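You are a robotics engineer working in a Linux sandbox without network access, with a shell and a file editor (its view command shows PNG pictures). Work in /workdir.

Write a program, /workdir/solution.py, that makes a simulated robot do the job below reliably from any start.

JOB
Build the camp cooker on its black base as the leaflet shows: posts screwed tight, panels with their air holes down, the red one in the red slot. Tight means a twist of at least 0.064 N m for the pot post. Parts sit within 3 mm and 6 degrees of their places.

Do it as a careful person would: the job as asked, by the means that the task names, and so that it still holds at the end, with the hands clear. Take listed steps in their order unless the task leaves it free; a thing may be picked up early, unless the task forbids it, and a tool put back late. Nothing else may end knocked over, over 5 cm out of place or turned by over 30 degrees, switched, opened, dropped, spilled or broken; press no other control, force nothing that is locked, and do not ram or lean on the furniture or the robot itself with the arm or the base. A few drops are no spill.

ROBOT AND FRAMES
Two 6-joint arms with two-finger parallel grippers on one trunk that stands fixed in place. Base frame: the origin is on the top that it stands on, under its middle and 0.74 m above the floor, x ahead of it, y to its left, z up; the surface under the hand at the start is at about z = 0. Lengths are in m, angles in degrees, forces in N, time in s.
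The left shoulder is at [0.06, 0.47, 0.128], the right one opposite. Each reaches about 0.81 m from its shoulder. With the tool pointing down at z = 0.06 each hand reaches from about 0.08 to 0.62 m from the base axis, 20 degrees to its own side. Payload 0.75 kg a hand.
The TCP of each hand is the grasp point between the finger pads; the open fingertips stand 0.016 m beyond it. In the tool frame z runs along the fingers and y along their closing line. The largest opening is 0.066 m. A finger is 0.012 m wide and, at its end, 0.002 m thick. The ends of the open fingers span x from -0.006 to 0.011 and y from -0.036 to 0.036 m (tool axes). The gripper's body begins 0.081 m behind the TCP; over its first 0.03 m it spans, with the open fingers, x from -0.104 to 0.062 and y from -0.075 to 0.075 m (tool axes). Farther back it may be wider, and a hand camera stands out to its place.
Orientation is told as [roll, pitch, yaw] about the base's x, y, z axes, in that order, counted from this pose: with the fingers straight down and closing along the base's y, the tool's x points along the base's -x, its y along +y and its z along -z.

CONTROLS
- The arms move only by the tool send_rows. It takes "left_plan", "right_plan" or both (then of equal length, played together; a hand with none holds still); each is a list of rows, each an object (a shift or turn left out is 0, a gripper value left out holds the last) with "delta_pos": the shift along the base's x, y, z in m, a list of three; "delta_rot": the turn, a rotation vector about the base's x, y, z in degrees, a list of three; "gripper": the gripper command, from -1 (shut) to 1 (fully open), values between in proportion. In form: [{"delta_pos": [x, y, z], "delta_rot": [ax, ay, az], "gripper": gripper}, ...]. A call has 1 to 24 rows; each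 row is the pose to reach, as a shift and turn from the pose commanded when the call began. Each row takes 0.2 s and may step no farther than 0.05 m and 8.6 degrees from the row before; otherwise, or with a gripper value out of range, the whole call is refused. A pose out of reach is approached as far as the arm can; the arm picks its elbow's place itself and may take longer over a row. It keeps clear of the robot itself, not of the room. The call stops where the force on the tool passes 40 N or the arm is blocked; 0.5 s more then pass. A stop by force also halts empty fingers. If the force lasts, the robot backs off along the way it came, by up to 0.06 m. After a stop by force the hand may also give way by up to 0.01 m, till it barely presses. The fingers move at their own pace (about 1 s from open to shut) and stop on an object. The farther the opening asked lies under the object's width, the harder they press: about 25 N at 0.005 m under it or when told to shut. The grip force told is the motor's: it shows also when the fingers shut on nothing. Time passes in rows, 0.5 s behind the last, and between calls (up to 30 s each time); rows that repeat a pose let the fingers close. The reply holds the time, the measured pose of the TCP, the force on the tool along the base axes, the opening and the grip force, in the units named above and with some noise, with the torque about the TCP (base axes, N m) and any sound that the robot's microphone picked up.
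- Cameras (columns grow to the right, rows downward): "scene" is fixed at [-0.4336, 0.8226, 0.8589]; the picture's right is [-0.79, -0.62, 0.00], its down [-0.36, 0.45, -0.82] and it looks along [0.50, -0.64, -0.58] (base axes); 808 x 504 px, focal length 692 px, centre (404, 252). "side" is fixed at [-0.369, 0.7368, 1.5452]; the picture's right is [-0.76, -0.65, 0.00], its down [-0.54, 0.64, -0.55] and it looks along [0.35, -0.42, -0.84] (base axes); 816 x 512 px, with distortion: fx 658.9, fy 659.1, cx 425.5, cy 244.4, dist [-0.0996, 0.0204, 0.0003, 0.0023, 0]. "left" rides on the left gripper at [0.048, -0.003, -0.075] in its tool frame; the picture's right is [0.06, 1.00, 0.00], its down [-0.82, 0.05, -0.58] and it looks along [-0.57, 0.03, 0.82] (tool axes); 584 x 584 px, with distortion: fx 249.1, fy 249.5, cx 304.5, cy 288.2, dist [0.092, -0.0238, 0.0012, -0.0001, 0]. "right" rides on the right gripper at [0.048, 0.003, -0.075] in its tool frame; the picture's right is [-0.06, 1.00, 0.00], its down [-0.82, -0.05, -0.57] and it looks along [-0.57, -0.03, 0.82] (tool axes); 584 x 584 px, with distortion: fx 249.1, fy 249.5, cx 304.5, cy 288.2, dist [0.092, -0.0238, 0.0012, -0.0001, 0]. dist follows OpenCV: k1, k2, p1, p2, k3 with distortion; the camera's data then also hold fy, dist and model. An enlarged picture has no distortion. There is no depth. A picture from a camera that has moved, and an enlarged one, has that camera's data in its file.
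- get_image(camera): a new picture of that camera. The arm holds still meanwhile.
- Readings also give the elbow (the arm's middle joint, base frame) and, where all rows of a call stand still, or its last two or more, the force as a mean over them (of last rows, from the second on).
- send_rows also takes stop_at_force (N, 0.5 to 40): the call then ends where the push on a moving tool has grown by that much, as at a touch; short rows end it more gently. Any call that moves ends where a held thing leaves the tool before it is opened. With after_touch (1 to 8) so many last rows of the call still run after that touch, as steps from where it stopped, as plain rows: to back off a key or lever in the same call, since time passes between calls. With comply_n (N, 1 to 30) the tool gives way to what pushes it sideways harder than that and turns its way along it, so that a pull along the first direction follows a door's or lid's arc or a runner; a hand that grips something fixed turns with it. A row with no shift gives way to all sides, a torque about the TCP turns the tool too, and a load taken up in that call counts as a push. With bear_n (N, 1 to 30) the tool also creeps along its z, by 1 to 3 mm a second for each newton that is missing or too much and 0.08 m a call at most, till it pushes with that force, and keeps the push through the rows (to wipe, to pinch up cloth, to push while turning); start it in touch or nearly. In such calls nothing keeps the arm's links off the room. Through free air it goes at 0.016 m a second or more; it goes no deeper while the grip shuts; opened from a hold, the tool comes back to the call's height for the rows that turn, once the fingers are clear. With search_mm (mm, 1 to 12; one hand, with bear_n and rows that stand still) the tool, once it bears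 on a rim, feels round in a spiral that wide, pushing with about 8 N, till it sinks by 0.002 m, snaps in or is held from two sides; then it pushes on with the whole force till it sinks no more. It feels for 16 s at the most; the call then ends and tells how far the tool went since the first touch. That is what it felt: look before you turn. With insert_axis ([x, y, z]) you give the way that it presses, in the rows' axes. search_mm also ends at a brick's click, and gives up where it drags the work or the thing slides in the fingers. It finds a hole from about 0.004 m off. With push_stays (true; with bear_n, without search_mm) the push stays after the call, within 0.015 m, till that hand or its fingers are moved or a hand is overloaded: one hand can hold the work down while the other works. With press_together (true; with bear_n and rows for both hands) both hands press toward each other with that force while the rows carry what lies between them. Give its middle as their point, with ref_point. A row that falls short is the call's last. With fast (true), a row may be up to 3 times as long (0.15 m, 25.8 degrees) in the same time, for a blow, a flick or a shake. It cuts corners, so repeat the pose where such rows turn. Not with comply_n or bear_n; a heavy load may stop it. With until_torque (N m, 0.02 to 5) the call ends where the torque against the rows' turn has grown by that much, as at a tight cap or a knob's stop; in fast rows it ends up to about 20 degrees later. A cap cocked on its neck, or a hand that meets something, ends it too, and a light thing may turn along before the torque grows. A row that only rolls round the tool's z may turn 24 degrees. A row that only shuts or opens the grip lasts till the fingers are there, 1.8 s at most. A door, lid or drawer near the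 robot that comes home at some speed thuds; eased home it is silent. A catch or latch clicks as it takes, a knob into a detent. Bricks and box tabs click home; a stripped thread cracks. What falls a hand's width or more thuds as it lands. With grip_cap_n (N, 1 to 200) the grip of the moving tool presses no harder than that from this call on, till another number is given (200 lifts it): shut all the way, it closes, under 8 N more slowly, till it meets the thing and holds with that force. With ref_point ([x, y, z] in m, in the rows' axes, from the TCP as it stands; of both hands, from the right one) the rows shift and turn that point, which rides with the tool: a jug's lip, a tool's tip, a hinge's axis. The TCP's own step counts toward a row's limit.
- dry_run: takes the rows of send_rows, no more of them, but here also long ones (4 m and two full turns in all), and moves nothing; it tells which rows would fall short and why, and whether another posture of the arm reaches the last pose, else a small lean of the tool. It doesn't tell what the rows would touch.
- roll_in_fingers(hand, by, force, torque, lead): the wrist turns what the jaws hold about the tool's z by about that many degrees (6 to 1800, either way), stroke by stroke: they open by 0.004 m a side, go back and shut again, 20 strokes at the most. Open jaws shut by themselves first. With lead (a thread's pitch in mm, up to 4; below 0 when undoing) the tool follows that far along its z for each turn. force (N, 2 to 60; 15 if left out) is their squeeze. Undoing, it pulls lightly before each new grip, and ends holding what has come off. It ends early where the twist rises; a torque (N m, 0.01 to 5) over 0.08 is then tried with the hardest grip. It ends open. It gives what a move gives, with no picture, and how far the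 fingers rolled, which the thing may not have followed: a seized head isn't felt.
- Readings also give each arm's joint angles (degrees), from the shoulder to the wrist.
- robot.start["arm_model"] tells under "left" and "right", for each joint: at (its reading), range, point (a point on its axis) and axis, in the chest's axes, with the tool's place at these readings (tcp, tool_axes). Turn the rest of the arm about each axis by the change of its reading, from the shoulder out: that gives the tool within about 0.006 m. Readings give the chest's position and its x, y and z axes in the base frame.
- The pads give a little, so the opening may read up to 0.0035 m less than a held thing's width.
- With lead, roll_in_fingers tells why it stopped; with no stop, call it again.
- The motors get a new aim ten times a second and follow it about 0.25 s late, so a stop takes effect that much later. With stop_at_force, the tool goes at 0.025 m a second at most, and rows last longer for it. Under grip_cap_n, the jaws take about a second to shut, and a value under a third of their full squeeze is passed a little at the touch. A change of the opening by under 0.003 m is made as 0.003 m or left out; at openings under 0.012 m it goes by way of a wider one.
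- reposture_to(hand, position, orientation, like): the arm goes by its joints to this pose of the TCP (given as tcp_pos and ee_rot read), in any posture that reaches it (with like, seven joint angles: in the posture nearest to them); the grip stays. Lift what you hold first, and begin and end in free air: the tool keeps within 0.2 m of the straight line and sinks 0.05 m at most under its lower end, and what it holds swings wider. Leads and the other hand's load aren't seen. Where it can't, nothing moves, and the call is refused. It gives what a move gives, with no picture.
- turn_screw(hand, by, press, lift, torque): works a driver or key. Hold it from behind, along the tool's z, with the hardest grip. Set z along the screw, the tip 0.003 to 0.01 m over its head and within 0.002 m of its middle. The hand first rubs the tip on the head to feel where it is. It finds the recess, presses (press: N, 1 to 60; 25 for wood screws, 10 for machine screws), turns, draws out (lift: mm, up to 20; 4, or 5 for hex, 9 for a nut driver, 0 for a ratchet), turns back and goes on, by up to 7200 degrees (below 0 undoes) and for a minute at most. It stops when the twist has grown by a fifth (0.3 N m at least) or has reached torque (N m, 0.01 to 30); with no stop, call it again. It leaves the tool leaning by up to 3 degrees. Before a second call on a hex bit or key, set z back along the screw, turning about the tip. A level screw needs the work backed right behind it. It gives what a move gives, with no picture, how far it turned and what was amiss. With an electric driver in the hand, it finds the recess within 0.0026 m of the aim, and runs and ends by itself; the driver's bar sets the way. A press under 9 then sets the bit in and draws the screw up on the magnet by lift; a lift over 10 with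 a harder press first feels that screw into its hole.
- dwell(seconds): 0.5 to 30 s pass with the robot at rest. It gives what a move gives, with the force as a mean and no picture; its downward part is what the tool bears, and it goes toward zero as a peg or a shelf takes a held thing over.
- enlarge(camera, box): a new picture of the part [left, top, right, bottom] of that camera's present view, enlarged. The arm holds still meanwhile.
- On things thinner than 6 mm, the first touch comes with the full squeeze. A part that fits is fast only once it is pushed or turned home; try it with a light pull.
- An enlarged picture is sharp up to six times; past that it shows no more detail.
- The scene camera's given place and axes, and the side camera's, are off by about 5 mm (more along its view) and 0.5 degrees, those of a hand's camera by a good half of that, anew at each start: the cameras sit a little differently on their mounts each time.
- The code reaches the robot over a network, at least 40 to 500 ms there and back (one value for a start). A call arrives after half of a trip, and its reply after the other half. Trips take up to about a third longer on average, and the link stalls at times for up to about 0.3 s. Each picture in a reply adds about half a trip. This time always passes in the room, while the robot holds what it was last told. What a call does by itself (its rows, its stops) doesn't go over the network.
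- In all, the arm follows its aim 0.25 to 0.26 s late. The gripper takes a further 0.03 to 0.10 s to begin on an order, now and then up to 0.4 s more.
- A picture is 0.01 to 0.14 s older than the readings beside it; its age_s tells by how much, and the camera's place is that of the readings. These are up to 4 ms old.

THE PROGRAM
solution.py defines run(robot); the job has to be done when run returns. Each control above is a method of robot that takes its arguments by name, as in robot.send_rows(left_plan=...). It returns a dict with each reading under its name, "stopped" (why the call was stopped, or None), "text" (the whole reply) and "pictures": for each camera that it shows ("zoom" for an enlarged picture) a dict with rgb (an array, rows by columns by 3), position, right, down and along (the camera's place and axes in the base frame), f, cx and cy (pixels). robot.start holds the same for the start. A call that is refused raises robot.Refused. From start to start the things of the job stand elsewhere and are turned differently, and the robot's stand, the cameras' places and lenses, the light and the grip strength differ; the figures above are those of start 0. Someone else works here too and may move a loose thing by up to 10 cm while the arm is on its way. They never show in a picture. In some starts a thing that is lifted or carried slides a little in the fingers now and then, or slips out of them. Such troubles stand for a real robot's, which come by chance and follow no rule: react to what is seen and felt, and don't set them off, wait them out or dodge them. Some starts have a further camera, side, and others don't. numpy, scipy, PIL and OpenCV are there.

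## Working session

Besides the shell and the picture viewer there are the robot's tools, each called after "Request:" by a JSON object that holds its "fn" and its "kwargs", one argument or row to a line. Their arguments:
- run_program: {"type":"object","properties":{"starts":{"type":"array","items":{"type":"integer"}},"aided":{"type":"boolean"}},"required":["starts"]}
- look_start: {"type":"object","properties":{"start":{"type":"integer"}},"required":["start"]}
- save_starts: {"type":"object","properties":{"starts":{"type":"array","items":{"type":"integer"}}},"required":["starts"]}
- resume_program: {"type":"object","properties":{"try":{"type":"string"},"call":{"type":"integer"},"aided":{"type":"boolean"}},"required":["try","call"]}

Start 0 reads:
clock: 0.0
left_tcp_pos: [0.3394, 0.0931, 0.2202]
left_ee_rot: [1.0, 0.9, -0.3]
left_contact_force: [-0.2, -0.3, -0.1]
left_moment: [-0.02, 0.03, -0.04]
left_gripper_width: 0.066
left_finger_force: 0.0
left_joint angles: [53.4, 24.1, 0.0, 57.8, 0.1, 99.4, 53.0]
left_elbow: [0.1649, 0.328, 0.3779]
right_tcp_pos: [0.3593, -0.212, 0.2218]
right_ee_rot: [-0.7, 0.9, 0.3]
right_contact_force: [0.0, -0.8, -0.9]
right_moment: [-0.02, 0.0, 0.0]
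right_gripper_width: 0.066
right_finger_force: 0.1
right_joint angles: [40.7, 7.7, 0.0, 81.5, 0.1, 92.0, 40.4]
right_elbow: [0.135, -0.405, 0.4169]
chest position: [0.0001, -0.0, 0.1279]
chest axes: [[1.0, 0.0004, 0.0], [-0.0004, 1.0, 0.0], [0.0, 0.0, 1.0]]
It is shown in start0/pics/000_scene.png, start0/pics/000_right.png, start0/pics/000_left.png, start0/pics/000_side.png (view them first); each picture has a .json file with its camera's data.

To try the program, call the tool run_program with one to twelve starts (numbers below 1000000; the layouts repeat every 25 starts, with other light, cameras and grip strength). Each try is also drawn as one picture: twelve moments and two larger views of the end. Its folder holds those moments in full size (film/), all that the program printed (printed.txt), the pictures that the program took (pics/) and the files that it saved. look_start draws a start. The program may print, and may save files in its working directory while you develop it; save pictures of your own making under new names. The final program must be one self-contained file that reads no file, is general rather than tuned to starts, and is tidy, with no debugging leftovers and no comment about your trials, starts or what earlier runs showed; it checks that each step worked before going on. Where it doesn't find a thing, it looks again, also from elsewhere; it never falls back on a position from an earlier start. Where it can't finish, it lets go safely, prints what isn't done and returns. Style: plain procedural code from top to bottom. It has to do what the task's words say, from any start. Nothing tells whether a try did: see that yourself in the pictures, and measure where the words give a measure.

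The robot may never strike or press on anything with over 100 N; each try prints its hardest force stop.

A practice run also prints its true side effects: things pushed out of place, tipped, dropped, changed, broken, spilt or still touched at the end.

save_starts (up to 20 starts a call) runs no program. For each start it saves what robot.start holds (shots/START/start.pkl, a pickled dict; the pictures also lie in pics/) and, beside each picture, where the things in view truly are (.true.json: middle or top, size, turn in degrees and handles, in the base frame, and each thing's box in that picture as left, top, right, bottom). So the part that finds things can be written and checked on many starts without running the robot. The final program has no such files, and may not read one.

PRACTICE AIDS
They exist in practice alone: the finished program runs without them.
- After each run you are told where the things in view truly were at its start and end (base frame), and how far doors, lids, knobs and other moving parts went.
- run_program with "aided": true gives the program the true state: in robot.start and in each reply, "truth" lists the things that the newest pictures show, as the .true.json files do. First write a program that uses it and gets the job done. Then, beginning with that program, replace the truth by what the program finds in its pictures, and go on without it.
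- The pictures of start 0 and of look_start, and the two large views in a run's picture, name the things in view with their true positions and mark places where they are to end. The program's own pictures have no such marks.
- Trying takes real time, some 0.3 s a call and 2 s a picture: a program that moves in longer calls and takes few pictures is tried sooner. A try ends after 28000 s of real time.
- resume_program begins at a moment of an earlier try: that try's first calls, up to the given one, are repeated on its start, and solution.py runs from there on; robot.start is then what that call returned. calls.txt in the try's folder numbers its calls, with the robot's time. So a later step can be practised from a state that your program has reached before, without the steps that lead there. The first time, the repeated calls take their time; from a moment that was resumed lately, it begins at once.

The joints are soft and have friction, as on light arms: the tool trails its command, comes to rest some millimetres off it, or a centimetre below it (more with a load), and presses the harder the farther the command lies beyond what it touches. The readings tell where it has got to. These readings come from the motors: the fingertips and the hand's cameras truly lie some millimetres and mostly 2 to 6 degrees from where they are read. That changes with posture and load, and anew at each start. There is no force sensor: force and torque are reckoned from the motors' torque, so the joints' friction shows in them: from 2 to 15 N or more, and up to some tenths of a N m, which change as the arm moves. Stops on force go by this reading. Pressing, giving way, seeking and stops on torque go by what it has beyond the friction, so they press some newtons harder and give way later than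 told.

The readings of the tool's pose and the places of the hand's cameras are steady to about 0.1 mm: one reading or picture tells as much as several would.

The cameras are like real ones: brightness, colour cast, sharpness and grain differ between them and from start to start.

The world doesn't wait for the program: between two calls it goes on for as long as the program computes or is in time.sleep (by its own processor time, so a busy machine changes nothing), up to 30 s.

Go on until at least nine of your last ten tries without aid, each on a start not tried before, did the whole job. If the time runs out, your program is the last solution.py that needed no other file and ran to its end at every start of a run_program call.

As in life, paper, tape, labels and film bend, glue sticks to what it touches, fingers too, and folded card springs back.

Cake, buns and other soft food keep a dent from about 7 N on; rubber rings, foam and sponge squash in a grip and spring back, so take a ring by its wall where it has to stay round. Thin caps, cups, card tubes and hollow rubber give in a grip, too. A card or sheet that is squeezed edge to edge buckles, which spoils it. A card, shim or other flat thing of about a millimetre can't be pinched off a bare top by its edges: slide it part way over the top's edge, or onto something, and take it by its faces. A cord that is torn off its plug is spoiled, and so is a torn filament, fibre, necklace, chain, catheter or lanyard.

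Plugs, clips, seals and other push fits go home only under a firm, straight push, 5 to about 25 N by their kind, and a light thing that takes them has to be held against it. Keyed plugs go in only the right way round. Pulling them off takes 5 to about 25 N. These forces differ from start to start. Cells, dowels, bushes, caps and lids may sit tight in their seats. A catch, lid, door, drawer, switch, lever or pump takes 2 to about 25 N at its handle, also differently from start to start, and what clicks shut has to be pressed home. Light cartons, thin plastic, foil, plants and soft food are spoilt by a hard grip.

```bash
cd /workdir; ls -laR . | head -50; cat start0/pics/*.json; nproc; free -g; python3 -V
```

```text
.:
total 16
drwxr-xr-x  4 agent agent 4096 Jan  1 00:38 .
drwxr-xr-x 22 root  root  4096 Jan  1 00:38 ..
drwxr-xr-x  2 agent agent 4096 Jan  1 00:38 pics
drwxr-xr-x  3 agent agent 4096 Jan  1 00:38 start0

./pics:
total 8
drwxr-xr-x 2 agent agent 4096 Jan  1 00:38 .
drwxr-xr-x 4 agent agent 4096 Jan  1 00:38 ..

./start0:
total 12
drwxr-xr-x 3 agent agent 4096 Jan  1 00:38 .
drwxr-xr-x 4 agent agent 4096 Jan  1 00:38 ..
drwxr-xr-x 2 agent agent 4096 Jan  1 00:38 pics

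./start0/pics:
total 2200
drwxr-xr-x 2 agent agent   4096 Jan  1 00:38 .
drwxr-xr-x 3 agent agent   4096 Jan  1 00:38 ..
-rw-r--r-- 1 agent agent    273 Jan  1  1970 000_left.json
-rw-r--r-- 1 agent agent 517061 Jan  1  1970 000_left.png
-rw-r--r-- 1 agent agent    278 Jan  1  1970 000_right.json
-rw-r--r-- 1 agent agent 415476 Jan  1  1970 000_right.png
-rw-r--r-- 1 agent agent    197 Jan  1  1970 000_scene.json
-rw-r--r-- 1 agent agent 585354 Jan  1  1970 000_scene.png
-rw-r--r-- 1 agent agent    277 Jan  1  1970 000_side.json
-rw-r--r-- 1 agent agent 702276 Jan  1  1970 000_side.png
{"position": [0.2938, 0.0893, 0.2958], "right": [-0.0529, 0.9984, 0.019], "down": [0.8258, 0.033, 0.563], "along": [0.5615, 0.0455, -0.8262], "f": 249.1, "cx": 304.5, "cy": 288.2, "fy": 249.5, "dist": [0.092, -0.0238, 0.0012, -0.0001, 0], "model": "radial", "age_s": 0.033}{"position": [0.3141, -0.2079, 0.2967], "right": [0.054, 0.9985, -0.0133], "down": [0.8267, -0.0373, 0.5614], "along": [0.5601, -0.0413, -0.8274], "f": 249.1, "cx": 304.5, "cy": 288.2, "fy": 249.5, "dist": [0.092, -0.0238, 0.0012, -0.0001, 0], "model": "radial", "age_s": 0.022}{"position": [-0.4336, 0.8226, 0.8589], "right": [-0.787, -0.617, 0.0], "down": [-0.3563, 0.4544, -0.8164], "along": [0.5037, -0.6425, -0.5774], "f": 692.4, "cx": 404.0, "cy": 252.0, "age_s": 0.08}{"position": [-0.369, 0.7368, 1.5452], "right": [-0.7636, -0.6457, 0.0], "down": [-0.5399, 0.6384, -0.5486], "along": [0.3542, -0.4189, -0.8361], "f": 658.9, "cx": 425.5, "cy": 244.4, "fy": 659.1, "dist": [-0.0996, 0.0204, 0.0003, 0.0023, 0], "model": "radial", "age_s": 0.102}2
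               total        used        free      shared  buff/cache   available
Mem:               3           0           3           0           0           3
Swap:              0           0           0
Python 3.13.15
```

View /workdir/start0/pics/000_scene.png

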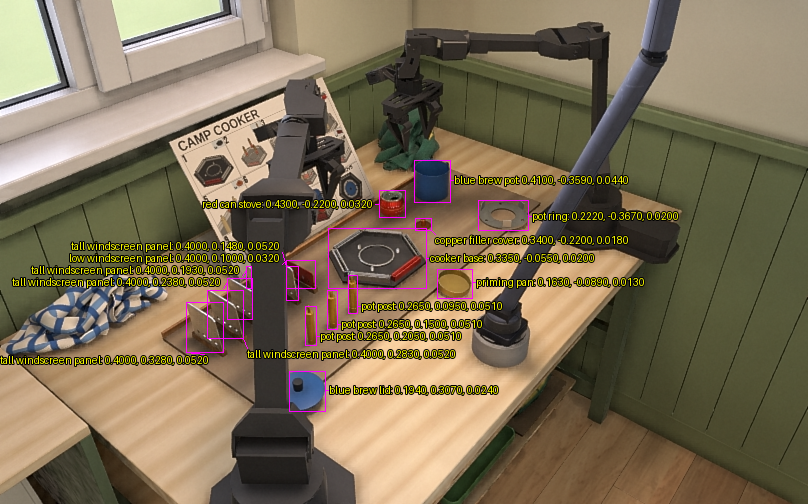

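View /workdir/start0/pics/000_right.png

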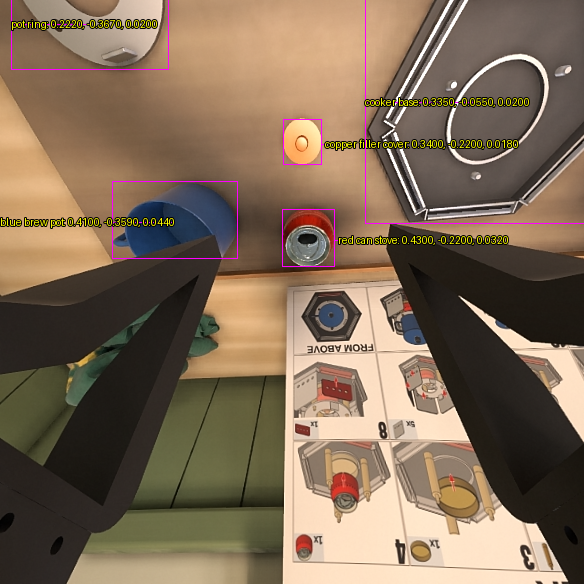

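View /workdir/start0/pics/000_left.png

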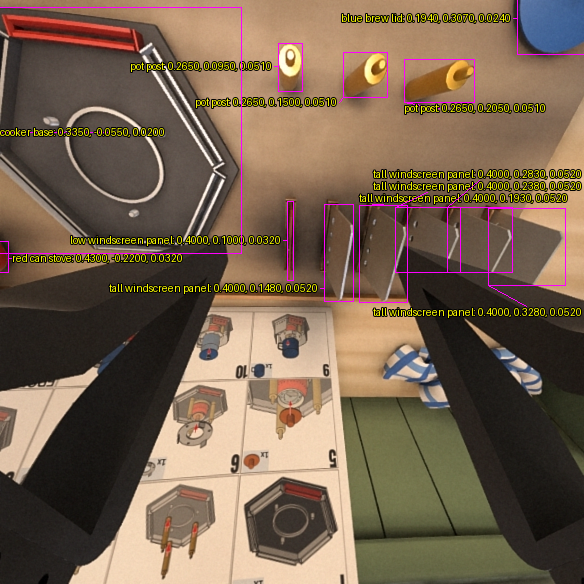

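View /workdir/start0/pics/000_side.png

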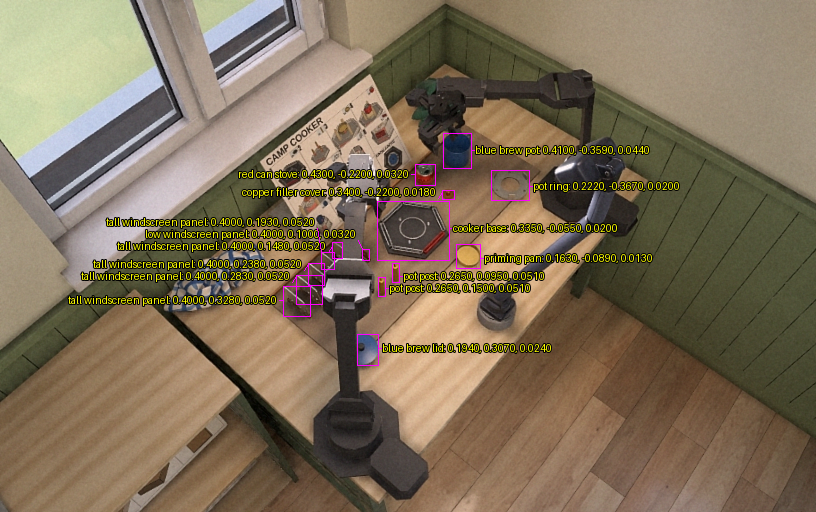

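Request:
{"fn": "save_starts", "kwargs": {
  "starts": [0,1,2,3,4,5,6,7,8,9,10,11]
}}

```text
shots/0: start.pkl, pics/000_scene.true.json, pics/000_right.true.json, pics/000_left.true.json, pics/000_side.true.json
shots/1: start.pkl, pics/000_scene.true.json, pics/000_right.true.json, pics/000_left.true.json, pics/000_side.true.json
shots/2: start.pkl, pics/000_scene.true.json, pics/000_right.true.json, pics/000_left.true.json, pics/000_side.true.json
shots/3: start.pkl, pics/000_scene.true.json, pics/000_right.true.json, pics/000_left.true.json, pics/000_side.true.json
shots/4: start.pkl, pics/000_scene.true.json, pics/000_right.true.json, pics/000_left.true.json, pics/000_side.true.json
shots/5: start.pkl, pics/000_scene.true.json, pics/000_right.true.json, pics/000_left.true.json, pics/000_side.true.json
shots/6: start.pkl, pics/000_scene.true.json, pics/000_right.true.json, pics/000_left.true.json, pics/000_side.true.json
shots/7: start.pkl, pics/000_scene.true.json, pics/000_right.true.json, pics/000_left.true.json, pics/000_side.true.json
shots/8: start.pkl, pics/000_scene.true.json, pics/000_right.true.json, pics/000_left.true.json, pics/000_side.true.json
shots/9: start.pkl, pics/000_scene.true.json, pics/000_right.true.json, pics/000_left.true.json, pics/000_side.true.json
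shots/10: start.pkl, pics/000_scene.true.json, pics/000_right.true.json, pics/000_left.true.json, pics/000_side.true.json
shots/11: start.pkl, pics/000_scene.true.json, pics/000_right.true.json, pics/000_left.true.json, pics/000_side.true.json
```

```bash
cd /workdir; ls -R shots/0; cat shots/0/pics/000_scene.true.json; python3 -c "
import pickle
s=pickle.load(open('shots/0/start.pkl','rb'))
for k,v in s.items():
    if k!='pictures': print(k, repr(v))
for k,v in s['pictures'].items(): print(k, {a:(b if a!='rgb' else b.shape) for a,b in v.items()})
"; pip list 2>/dev/null
```

```text
shots/0:
pics
start.pkl

shots/0/pics:
000_left.json
000_left.png
000_left.true.json
000_right.json
000_right.png
000_right.true.json
000_scene.json
000_scene.png
000_scene.true.json
000_side.json
000_side.png
000_side.true.json
{"time_s": 0.0, "things": [{"name": "priming pan", "centre": [0.163, -0.089, 0.013], "size": [0.067, 0.067, 0.016], "yaw": 28.0, "tilt": 10, "foot_top_z": [-0.002, 0.029], "box": [437, 269, 472, 298]}, {"name": "red can stove", "centre": [0.43, -0.22, 0.032], "size": [0.058, 0.058, 0.045], "yaw": -90.0, "tilt": 0, "foot_top_z": [0.009, 0.054], "box": [379, 190, 405, 217]}, {"name": "copper filler cover", "centre": [0.34, -0.22, 0.018], "size": [0.037, 0.037, 0.017], "yaw": -90.0, "tilt": 0, "foot_top_z": [0.009, 0.026], "box": [415, 218, 431, 230]}, {"name": "pot ring", "centre": [0.222, -0.367, 0.02], "size": [0.112, 0.112, 0.022], "yaw": 100.0, "tilt": 0, "foot_top_z": [0.009, 0.031], "box": [478, 200, 528, 230]}, {"name": "blue brew pot", "centre": [0.41, -0.359, 0.044], "size": [0.111, 0.082, 0.07], "yaw": -90.0, "tilt": 0, "foot_top_z": [0.009, 0.079], "box": [414, 160, 450, 202]}, {"name": "blue brew lid", "centre": [0.194, 0.307, 0.024], "size": [0.086, 0.086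, 0.03], "yaw": -151.0, "tilt": 0, "foot_top_z": [0.009, 0.039], "box": [289, 371, 325, 411]}, {"name": "low windscreen panel", "centre": [0.4, 0.1, 0.032], "size": [0.076, 0.002, 0.045], "yaw": 0.0, "tilt": 0, "foot_top_z": [0.009, 0.054], "box": [286, 260, 315, 288]}, {"name": "tall windscreen panel", "centre": [0.4, 0.148, 0.052], "size": [0.076, 0.002, 0.085], "yaw": 0.0, "tilt": 3, "foot_top_z": [0.009, 0.094], "box": [286, 266, 298, 300]}, {"name": "tall windscreen panel", "centre": [0.4, 0.193, 0.052], "size": [0.076, 0.002, 0.085], "yaw": 0.0, "tilt": 3, "foot_top_z": [0.009, 0.094], "box": [246, 266, 251, 288]}, {"name": "tall windscreen panel", "centre": [0.4, 0.238, 0.052], "size": [0.076, 0.002, 0.085], "yaw": 0.0, "tilt": 3, "foot_top_z": [0.009, 0.094], "box": [227, 278, 252, 319]}, {"name": "tall windscreen panel", "centre": [0.4, 0.283, 0.052], "size": [0.076, 0.002, 0.085], "yaw": 0.0, "tilt": 3, "foot_top_z": [0.009, 0.094], "box": [207, 290, 243, 338]}, {"name": "tall windscreen panel", "centre": [0.4, 0.328, 0.052], "size": [0.076, 0.002, 0.085], "yaw": 0.0, "tilt": 3, "foot_top_z": [0.009, 0.094], "box": [186, 302, 223, 352]}, {"name": "pot post", "centre": [0.265, 0.095, 0.051], "size": [0.015, 0.015, 0.083], "yaw": -90.0, "tilt": 0, "foot_top_z": [0.009, 0.092], "box": [348, 275, 357, 313]}, {"name": "pot post", "centre": [0.265, 0.15, 0.051], "size": [0.015, 0.015, 0.083], "yaw": -90.0, "tilt": 0, "foot_top_z": [0.009, 0.092], "box": [327, 290, 337, 329]}, {"name": "pot post", "centre": [0.265, 0.205, 0.051], "size": [0.015, 0.015, 0.083], "yaw": -90.0, "tilt": 0, "foot_top_z": [0.009, 0.092], "box": [305, 306, 316, 345]}, {"name": "cooker base", "centre": [0.335, -0.055, 0.02], "size": [0.208, 0.18, 0.022], "yaw": -90.0, "tilt": 0, "foot_top_z":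 [0.009, 0.031], "box": [328, 228, 426, 288]}]}stopped None
text 'clock: 0.0\nleft_tcp_pos: [0.3394, 0.0931, 0.2202]\nleft_ee_rot: [1.0, 0.9, -0.3]\nleft_contact_force: [-0.2, -0.3, -0.1]\nleft_moment: [-0.02, 0.03, -0.04]\nleft_gripper_width: 0.066\nleft_finger_force: 0.0\nleft_joint angles: [53.4, 24.1, 0.0, 57.8, 0.1, 99.4, 53.0]\nleft_elbow: [0.1649, 0.328, 0.3779]\nright_tcp_pos: [0.3593, -0.212, 0.2218]\nright_ee_rot: [-0.7, 0.9, 0.3]\nright_contact_force: [0.0, -0.8, -0.9]\nright_moment: [-0.02, 0.0, 0.0]\nright_gripper_width: 0.066\nright_finger_force: 0.1\nright_joint angles: [40.7, 7.7, 0.0, 81.5, 0.1, 92.0, 40.4]\nright_elbow: [0.135, -0.405, 0.4169]\nchest position: [0.0001, -0.0, 0.1279]\nchest axes: [[1.0, 0.0004, 0.0], [-0.0004, 1.0, 0.0], [0.0, 0.0, 1.0]]'
clock 0.0
left_tcp_pos [0.3394, 0.0931, 0.2202]
left_ee_rot [1.0, 0.9, -0.3]
left_contact_force [-0.2, -0.3, -0.1]
left_moment [-0.02, 0.03, -0.04]
left_gripper_width 0.066
left_finger_force 0.0
left_joint angles [53.4, 24.1, 0.0, 57.8, 0.1, 99.4, 53.0]
left_elbow [0.1649, 0.328, 0.3779]
right_tcp_pos [0.3593, -0.212, 0.2218]
right_ee_rot [-0.7, 0.9, 0.3]
right_contact_force [0.0, -0.8, -0.9]
right_moment [-0.02, 0.0, 0.0]
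right_gripper_width 0.066
right_finger_force 0.1
right_joint angles [40.7, 7.7, 0.0, 81.5, 0.1, 92.0, 40.4]
right_elbow [0.135, -0.405, 0.4169]
chest position [0.0001, -0.0, 0.1279]
chest axes [[1.0, 0.0004, 0.0], [-0.0004, 1.0, 0.0], [0.0, 0.0, 1.0]]
arm_model {'left': {'at': [53.4, 24.11, 0.0, 57.78, 0.13, 99.44, 53.0], 'range': [[-175.0, 175.0], [-104.0, 70.0], [0.0, 0.0], [2.0, 178.0], [-175.0, 175.0], [-105.0, 126.0], [-175.0, 175.0]], 'point': [[0.06, 0.47, -0.048], [0.06, 0.47, 0.0], [0.06, 0.47, 0.0], [0.1655, 0.328, 0.2495], [0.2835, 0.169, 0.2777], [0.3426, 0.0895, 0.2918], [0.3409, 0.0913, 0.1871]], 'axis': [[0.0, 0.0, -1.0], [0.8028, 0.5962, 0.0], [0.0, 0.0, 0.0], [0.8028, 0.5962, 0.0], [-0.5903, 0.7948, -0.1411], [0.803, 0.596, -0.0023], [0.0157, -0.0172, 0.9997]], 'slides': [False, False, False, False, False, False, False], 'tcp': [0.3395, 0.093, 0.0922], 'tool_axes': [[-0.9999, 0.0064, 0.015], [0.0067, 0.9998, 0.0171], [-0.0149, 0.0172, -0.9997]]}, 'right': {'at': [40.74, 7.73, 0.0, 81.48, 0.06, 92.01, 40.36], 'range': [[-175.0, 175.0], [-104.0, 70.0], [0.0, 0.0], [2.0, 178.0], [-175.0, 175.0], [-105.0, 126.0], [-175.0, 175.0]], 'point': [[0.06, -0.47, -0.048], [0.06, -0.47, 0.0], [0.06, -0.47, 0.0], [0.1353, -0.4052, 0.2893], [0.2868, -0.2746, 0.292], [0.3626, -0.2094, 0.2934], [0.3608, -0.2108, 0.1887]], 'axis': [[0.0, 0.0, 1.0], [-0.6526, 0.7577, 0.0], [0.0, 0.0, 0.0], [-0.6526, 0.7577, 0.0], [0.7577, 0.6525, 0.0137], [-0.6526, 0.7577, 0.001], [-0.0168, -0.0131, -0.9998]], 'slides': [False, False, False, False, False, False, False], 'tcp': [0.3593, -0.212, 0.0937], 'tool_axes': [[-0.9999, -0.0057, 0.0161], [-0.0059, 0.9999, -0.013], [-0.016, -0.0131, -0.9998]]}}
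scene {'position': array([-0.4336,  0.8226,  0.8589]), 'right': array([-0.787, -0.617,  0.   ]), 'down': array([-0.3563,  0.4544, -0.8164]), 'along': array([ 0.5037, -0.6425, -0.5774]), 'f': 692.4, 'cx': 404.0, 'cy': 252.0, 'age_s': 0.08, 'rgb': (504, 808, 3)}
right {'position': array([ 0.3141, -0.2079,  0.2967]), 'right': array([ 0.054 ,  0.9985, -0.0133]), 'down': array([ 0.8267, -0.0373,  0.5614]), 'along': array([ 0.5601, -0.0413, -0.8274]), 'f': 249.1, 'cx': 304.5, 'cy': 288.2, 'fy': 249.5, 'dist': array([ 0.092 , -0.0238,  0.0012, -0.0001,  0.    ]), 'model': 'radial', 'age_s': 0.022, 'rgb': (584, 584, 3)}
left {'position': array([0.2938, 0.0893, 0.2958]), 'right': array([-0.0529,  0.9984,  0.019 ]), 'down': array([0.8258, 0.033 , 0.563 ]), 'along': array([ 0.5615,  0.0455, -0.8262]), 'f': 249.1, 'cx': 304.5, 'cy': 288.2, 'fy': 249.5, 'dist': array([ 0.092 , -0.0238,  0.0012, -0.0001,  0.    ]), 'model': 'radial', 'age_s': 0.033, 'rgb': (584, 584, 3)}
side {'position': array([-0.369 ,  0.7368,  1.5452]), 'right': array([-0.7636, -0.6457,  0.    ]), 'down': array([-0.5399,  0.6384, -0.5486]), 'along': array([ 0.3542, -0.4189, -0.8361]), 'f': 658.9, 'cx': 425.5, 'cy': 244.4, 'fy': 659.1, 'dist': array([-0.0996,  0.0204,  0.0003,  0.0023,  0.    ]), 'model': 'radial', 'age_s': 0.102, 'rgb': (512, 816, 3)}
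```

Request:
{"fn": "save_starts", "kwargs": {
  "starts": [12,13,14,15,16,17,18,19,20,21,22,23,24]
}}

```text
shots/12: start.pkl, pics/000_scene.true.json, pics/000_right.true.json, pics/000_left.true.json, pics/000_side.true.json
shots/13: start.pkl, pics/000_scene.true.json, pics/000_right.true.json, pics/000_left.true.json, pics/000_side.true.json
shots/14: start.pkl, pics/000_scene.true.json, pics/000_right.true.json, pics/000_left.true.json, pics/000_side.true.json
shots/15: start.pkl, pics/000_scene.true.json, pics/000_right.true.json, pics/000_left.true.json, pics/000_side.true.json
shots/16: start.pkl, pics/000_scene.true.json, pics/000_right.true.json, pics/000_left.true.json, pics/000_side.true.json
shots/17: start.pkl, pics/000_scene.true.json, pics/000_right.true.json, pics/000_left.true.json, pics/000_side.true.json
shots/18: start.pkl, pics/000_scene.true.json, pics/000_right.true.json, pics/000_left.true.json, pics/000_side.true.json
shots/19: start.pkl, pics/000_scene.true.json, pics/000_right.true.json, pics/000_left.true.json, pics/000_side.true.json
shots/20: start.pkl, pics/000_scene.true.json, pics/000_right.true.json, pics/000_left.true.json, pics/000_side.true.json
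shots/21: start.pkl, pics/000_scene.true.json, pics/000_right.true.json, pics/000_left.true.json, pics/000_side.true.json
shots/22: start.pkl, pics/000_scene.true.json, pics/000_right.true.json, pics/000_left.true.json, pics/000_side.true.json
shots/23: start.pkl, pics/000_scene.true.json, pics/000_right.true.json, pics/000_left.true.json, pics/000_side.true.json
shots/24: start.pkl, pics/000_scene.true.json, pics/000_right.true.json, pics/000_left.true.json, pics/000_side.true.json
```

```bash
cd /workdir; mkdir -p tmp; cat > tmp/mont.py <<'E'
import sys, cv2, numpy as np
def mont(files, cols, scale=1.0, out='tmp/m.png'):
    ims=[cv2.imread(f) if isinstance(f,str) else f for f in files]
    ims=[cv2.resize(i,None,fx=scale,fy=scale,interpolation=cv2.INTER_AREA if scale<1 else cv2.INTER_CUBIC) for i in ims]
    h=max(i.shape[0] for i in ims); w=max(i.shape[1] for i in ims)
    rows=(len(ims)+cols-1)//cols
    M=np.zeros((rows*h,cols*w,3),np.uint8)
    for k,i in enumerate(ims):
        M[k//cols*h:k//cols*h+i.shape[0],k%cols*w:k%cols*w+i.shape[1]]=i
    cv2.imwrite(out,M)
if __name__=='__main__':
    mont(sys.argv[4:],int(sys.argv[2]),float(sys.argv[3]),sys.argv[1])
E
python3 tmp/mont.py tmp/m.png 3 0.8 shots/{1,2,3,4,5,6,7,8,9}/pics/000_scene.png; python3 -c "import cv2,scipy,numpy;print(cv2.__version__,scipy.__version__,numpy.__version__)"; python3 -c "import matplotlib"; which gcc
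```

```text
4.12.0 1.16.1 2.3.5Traceback (most recent call last):
  File "<string>", line 1, in <module>
    import matplotlib
ModuleNotFoundError: No module named 'matplotlib'
which: no gcc in (/usr/local/sbin:/usr/local/bin:/usr/sbin:/usr/bin:/sbin:/bin)
```

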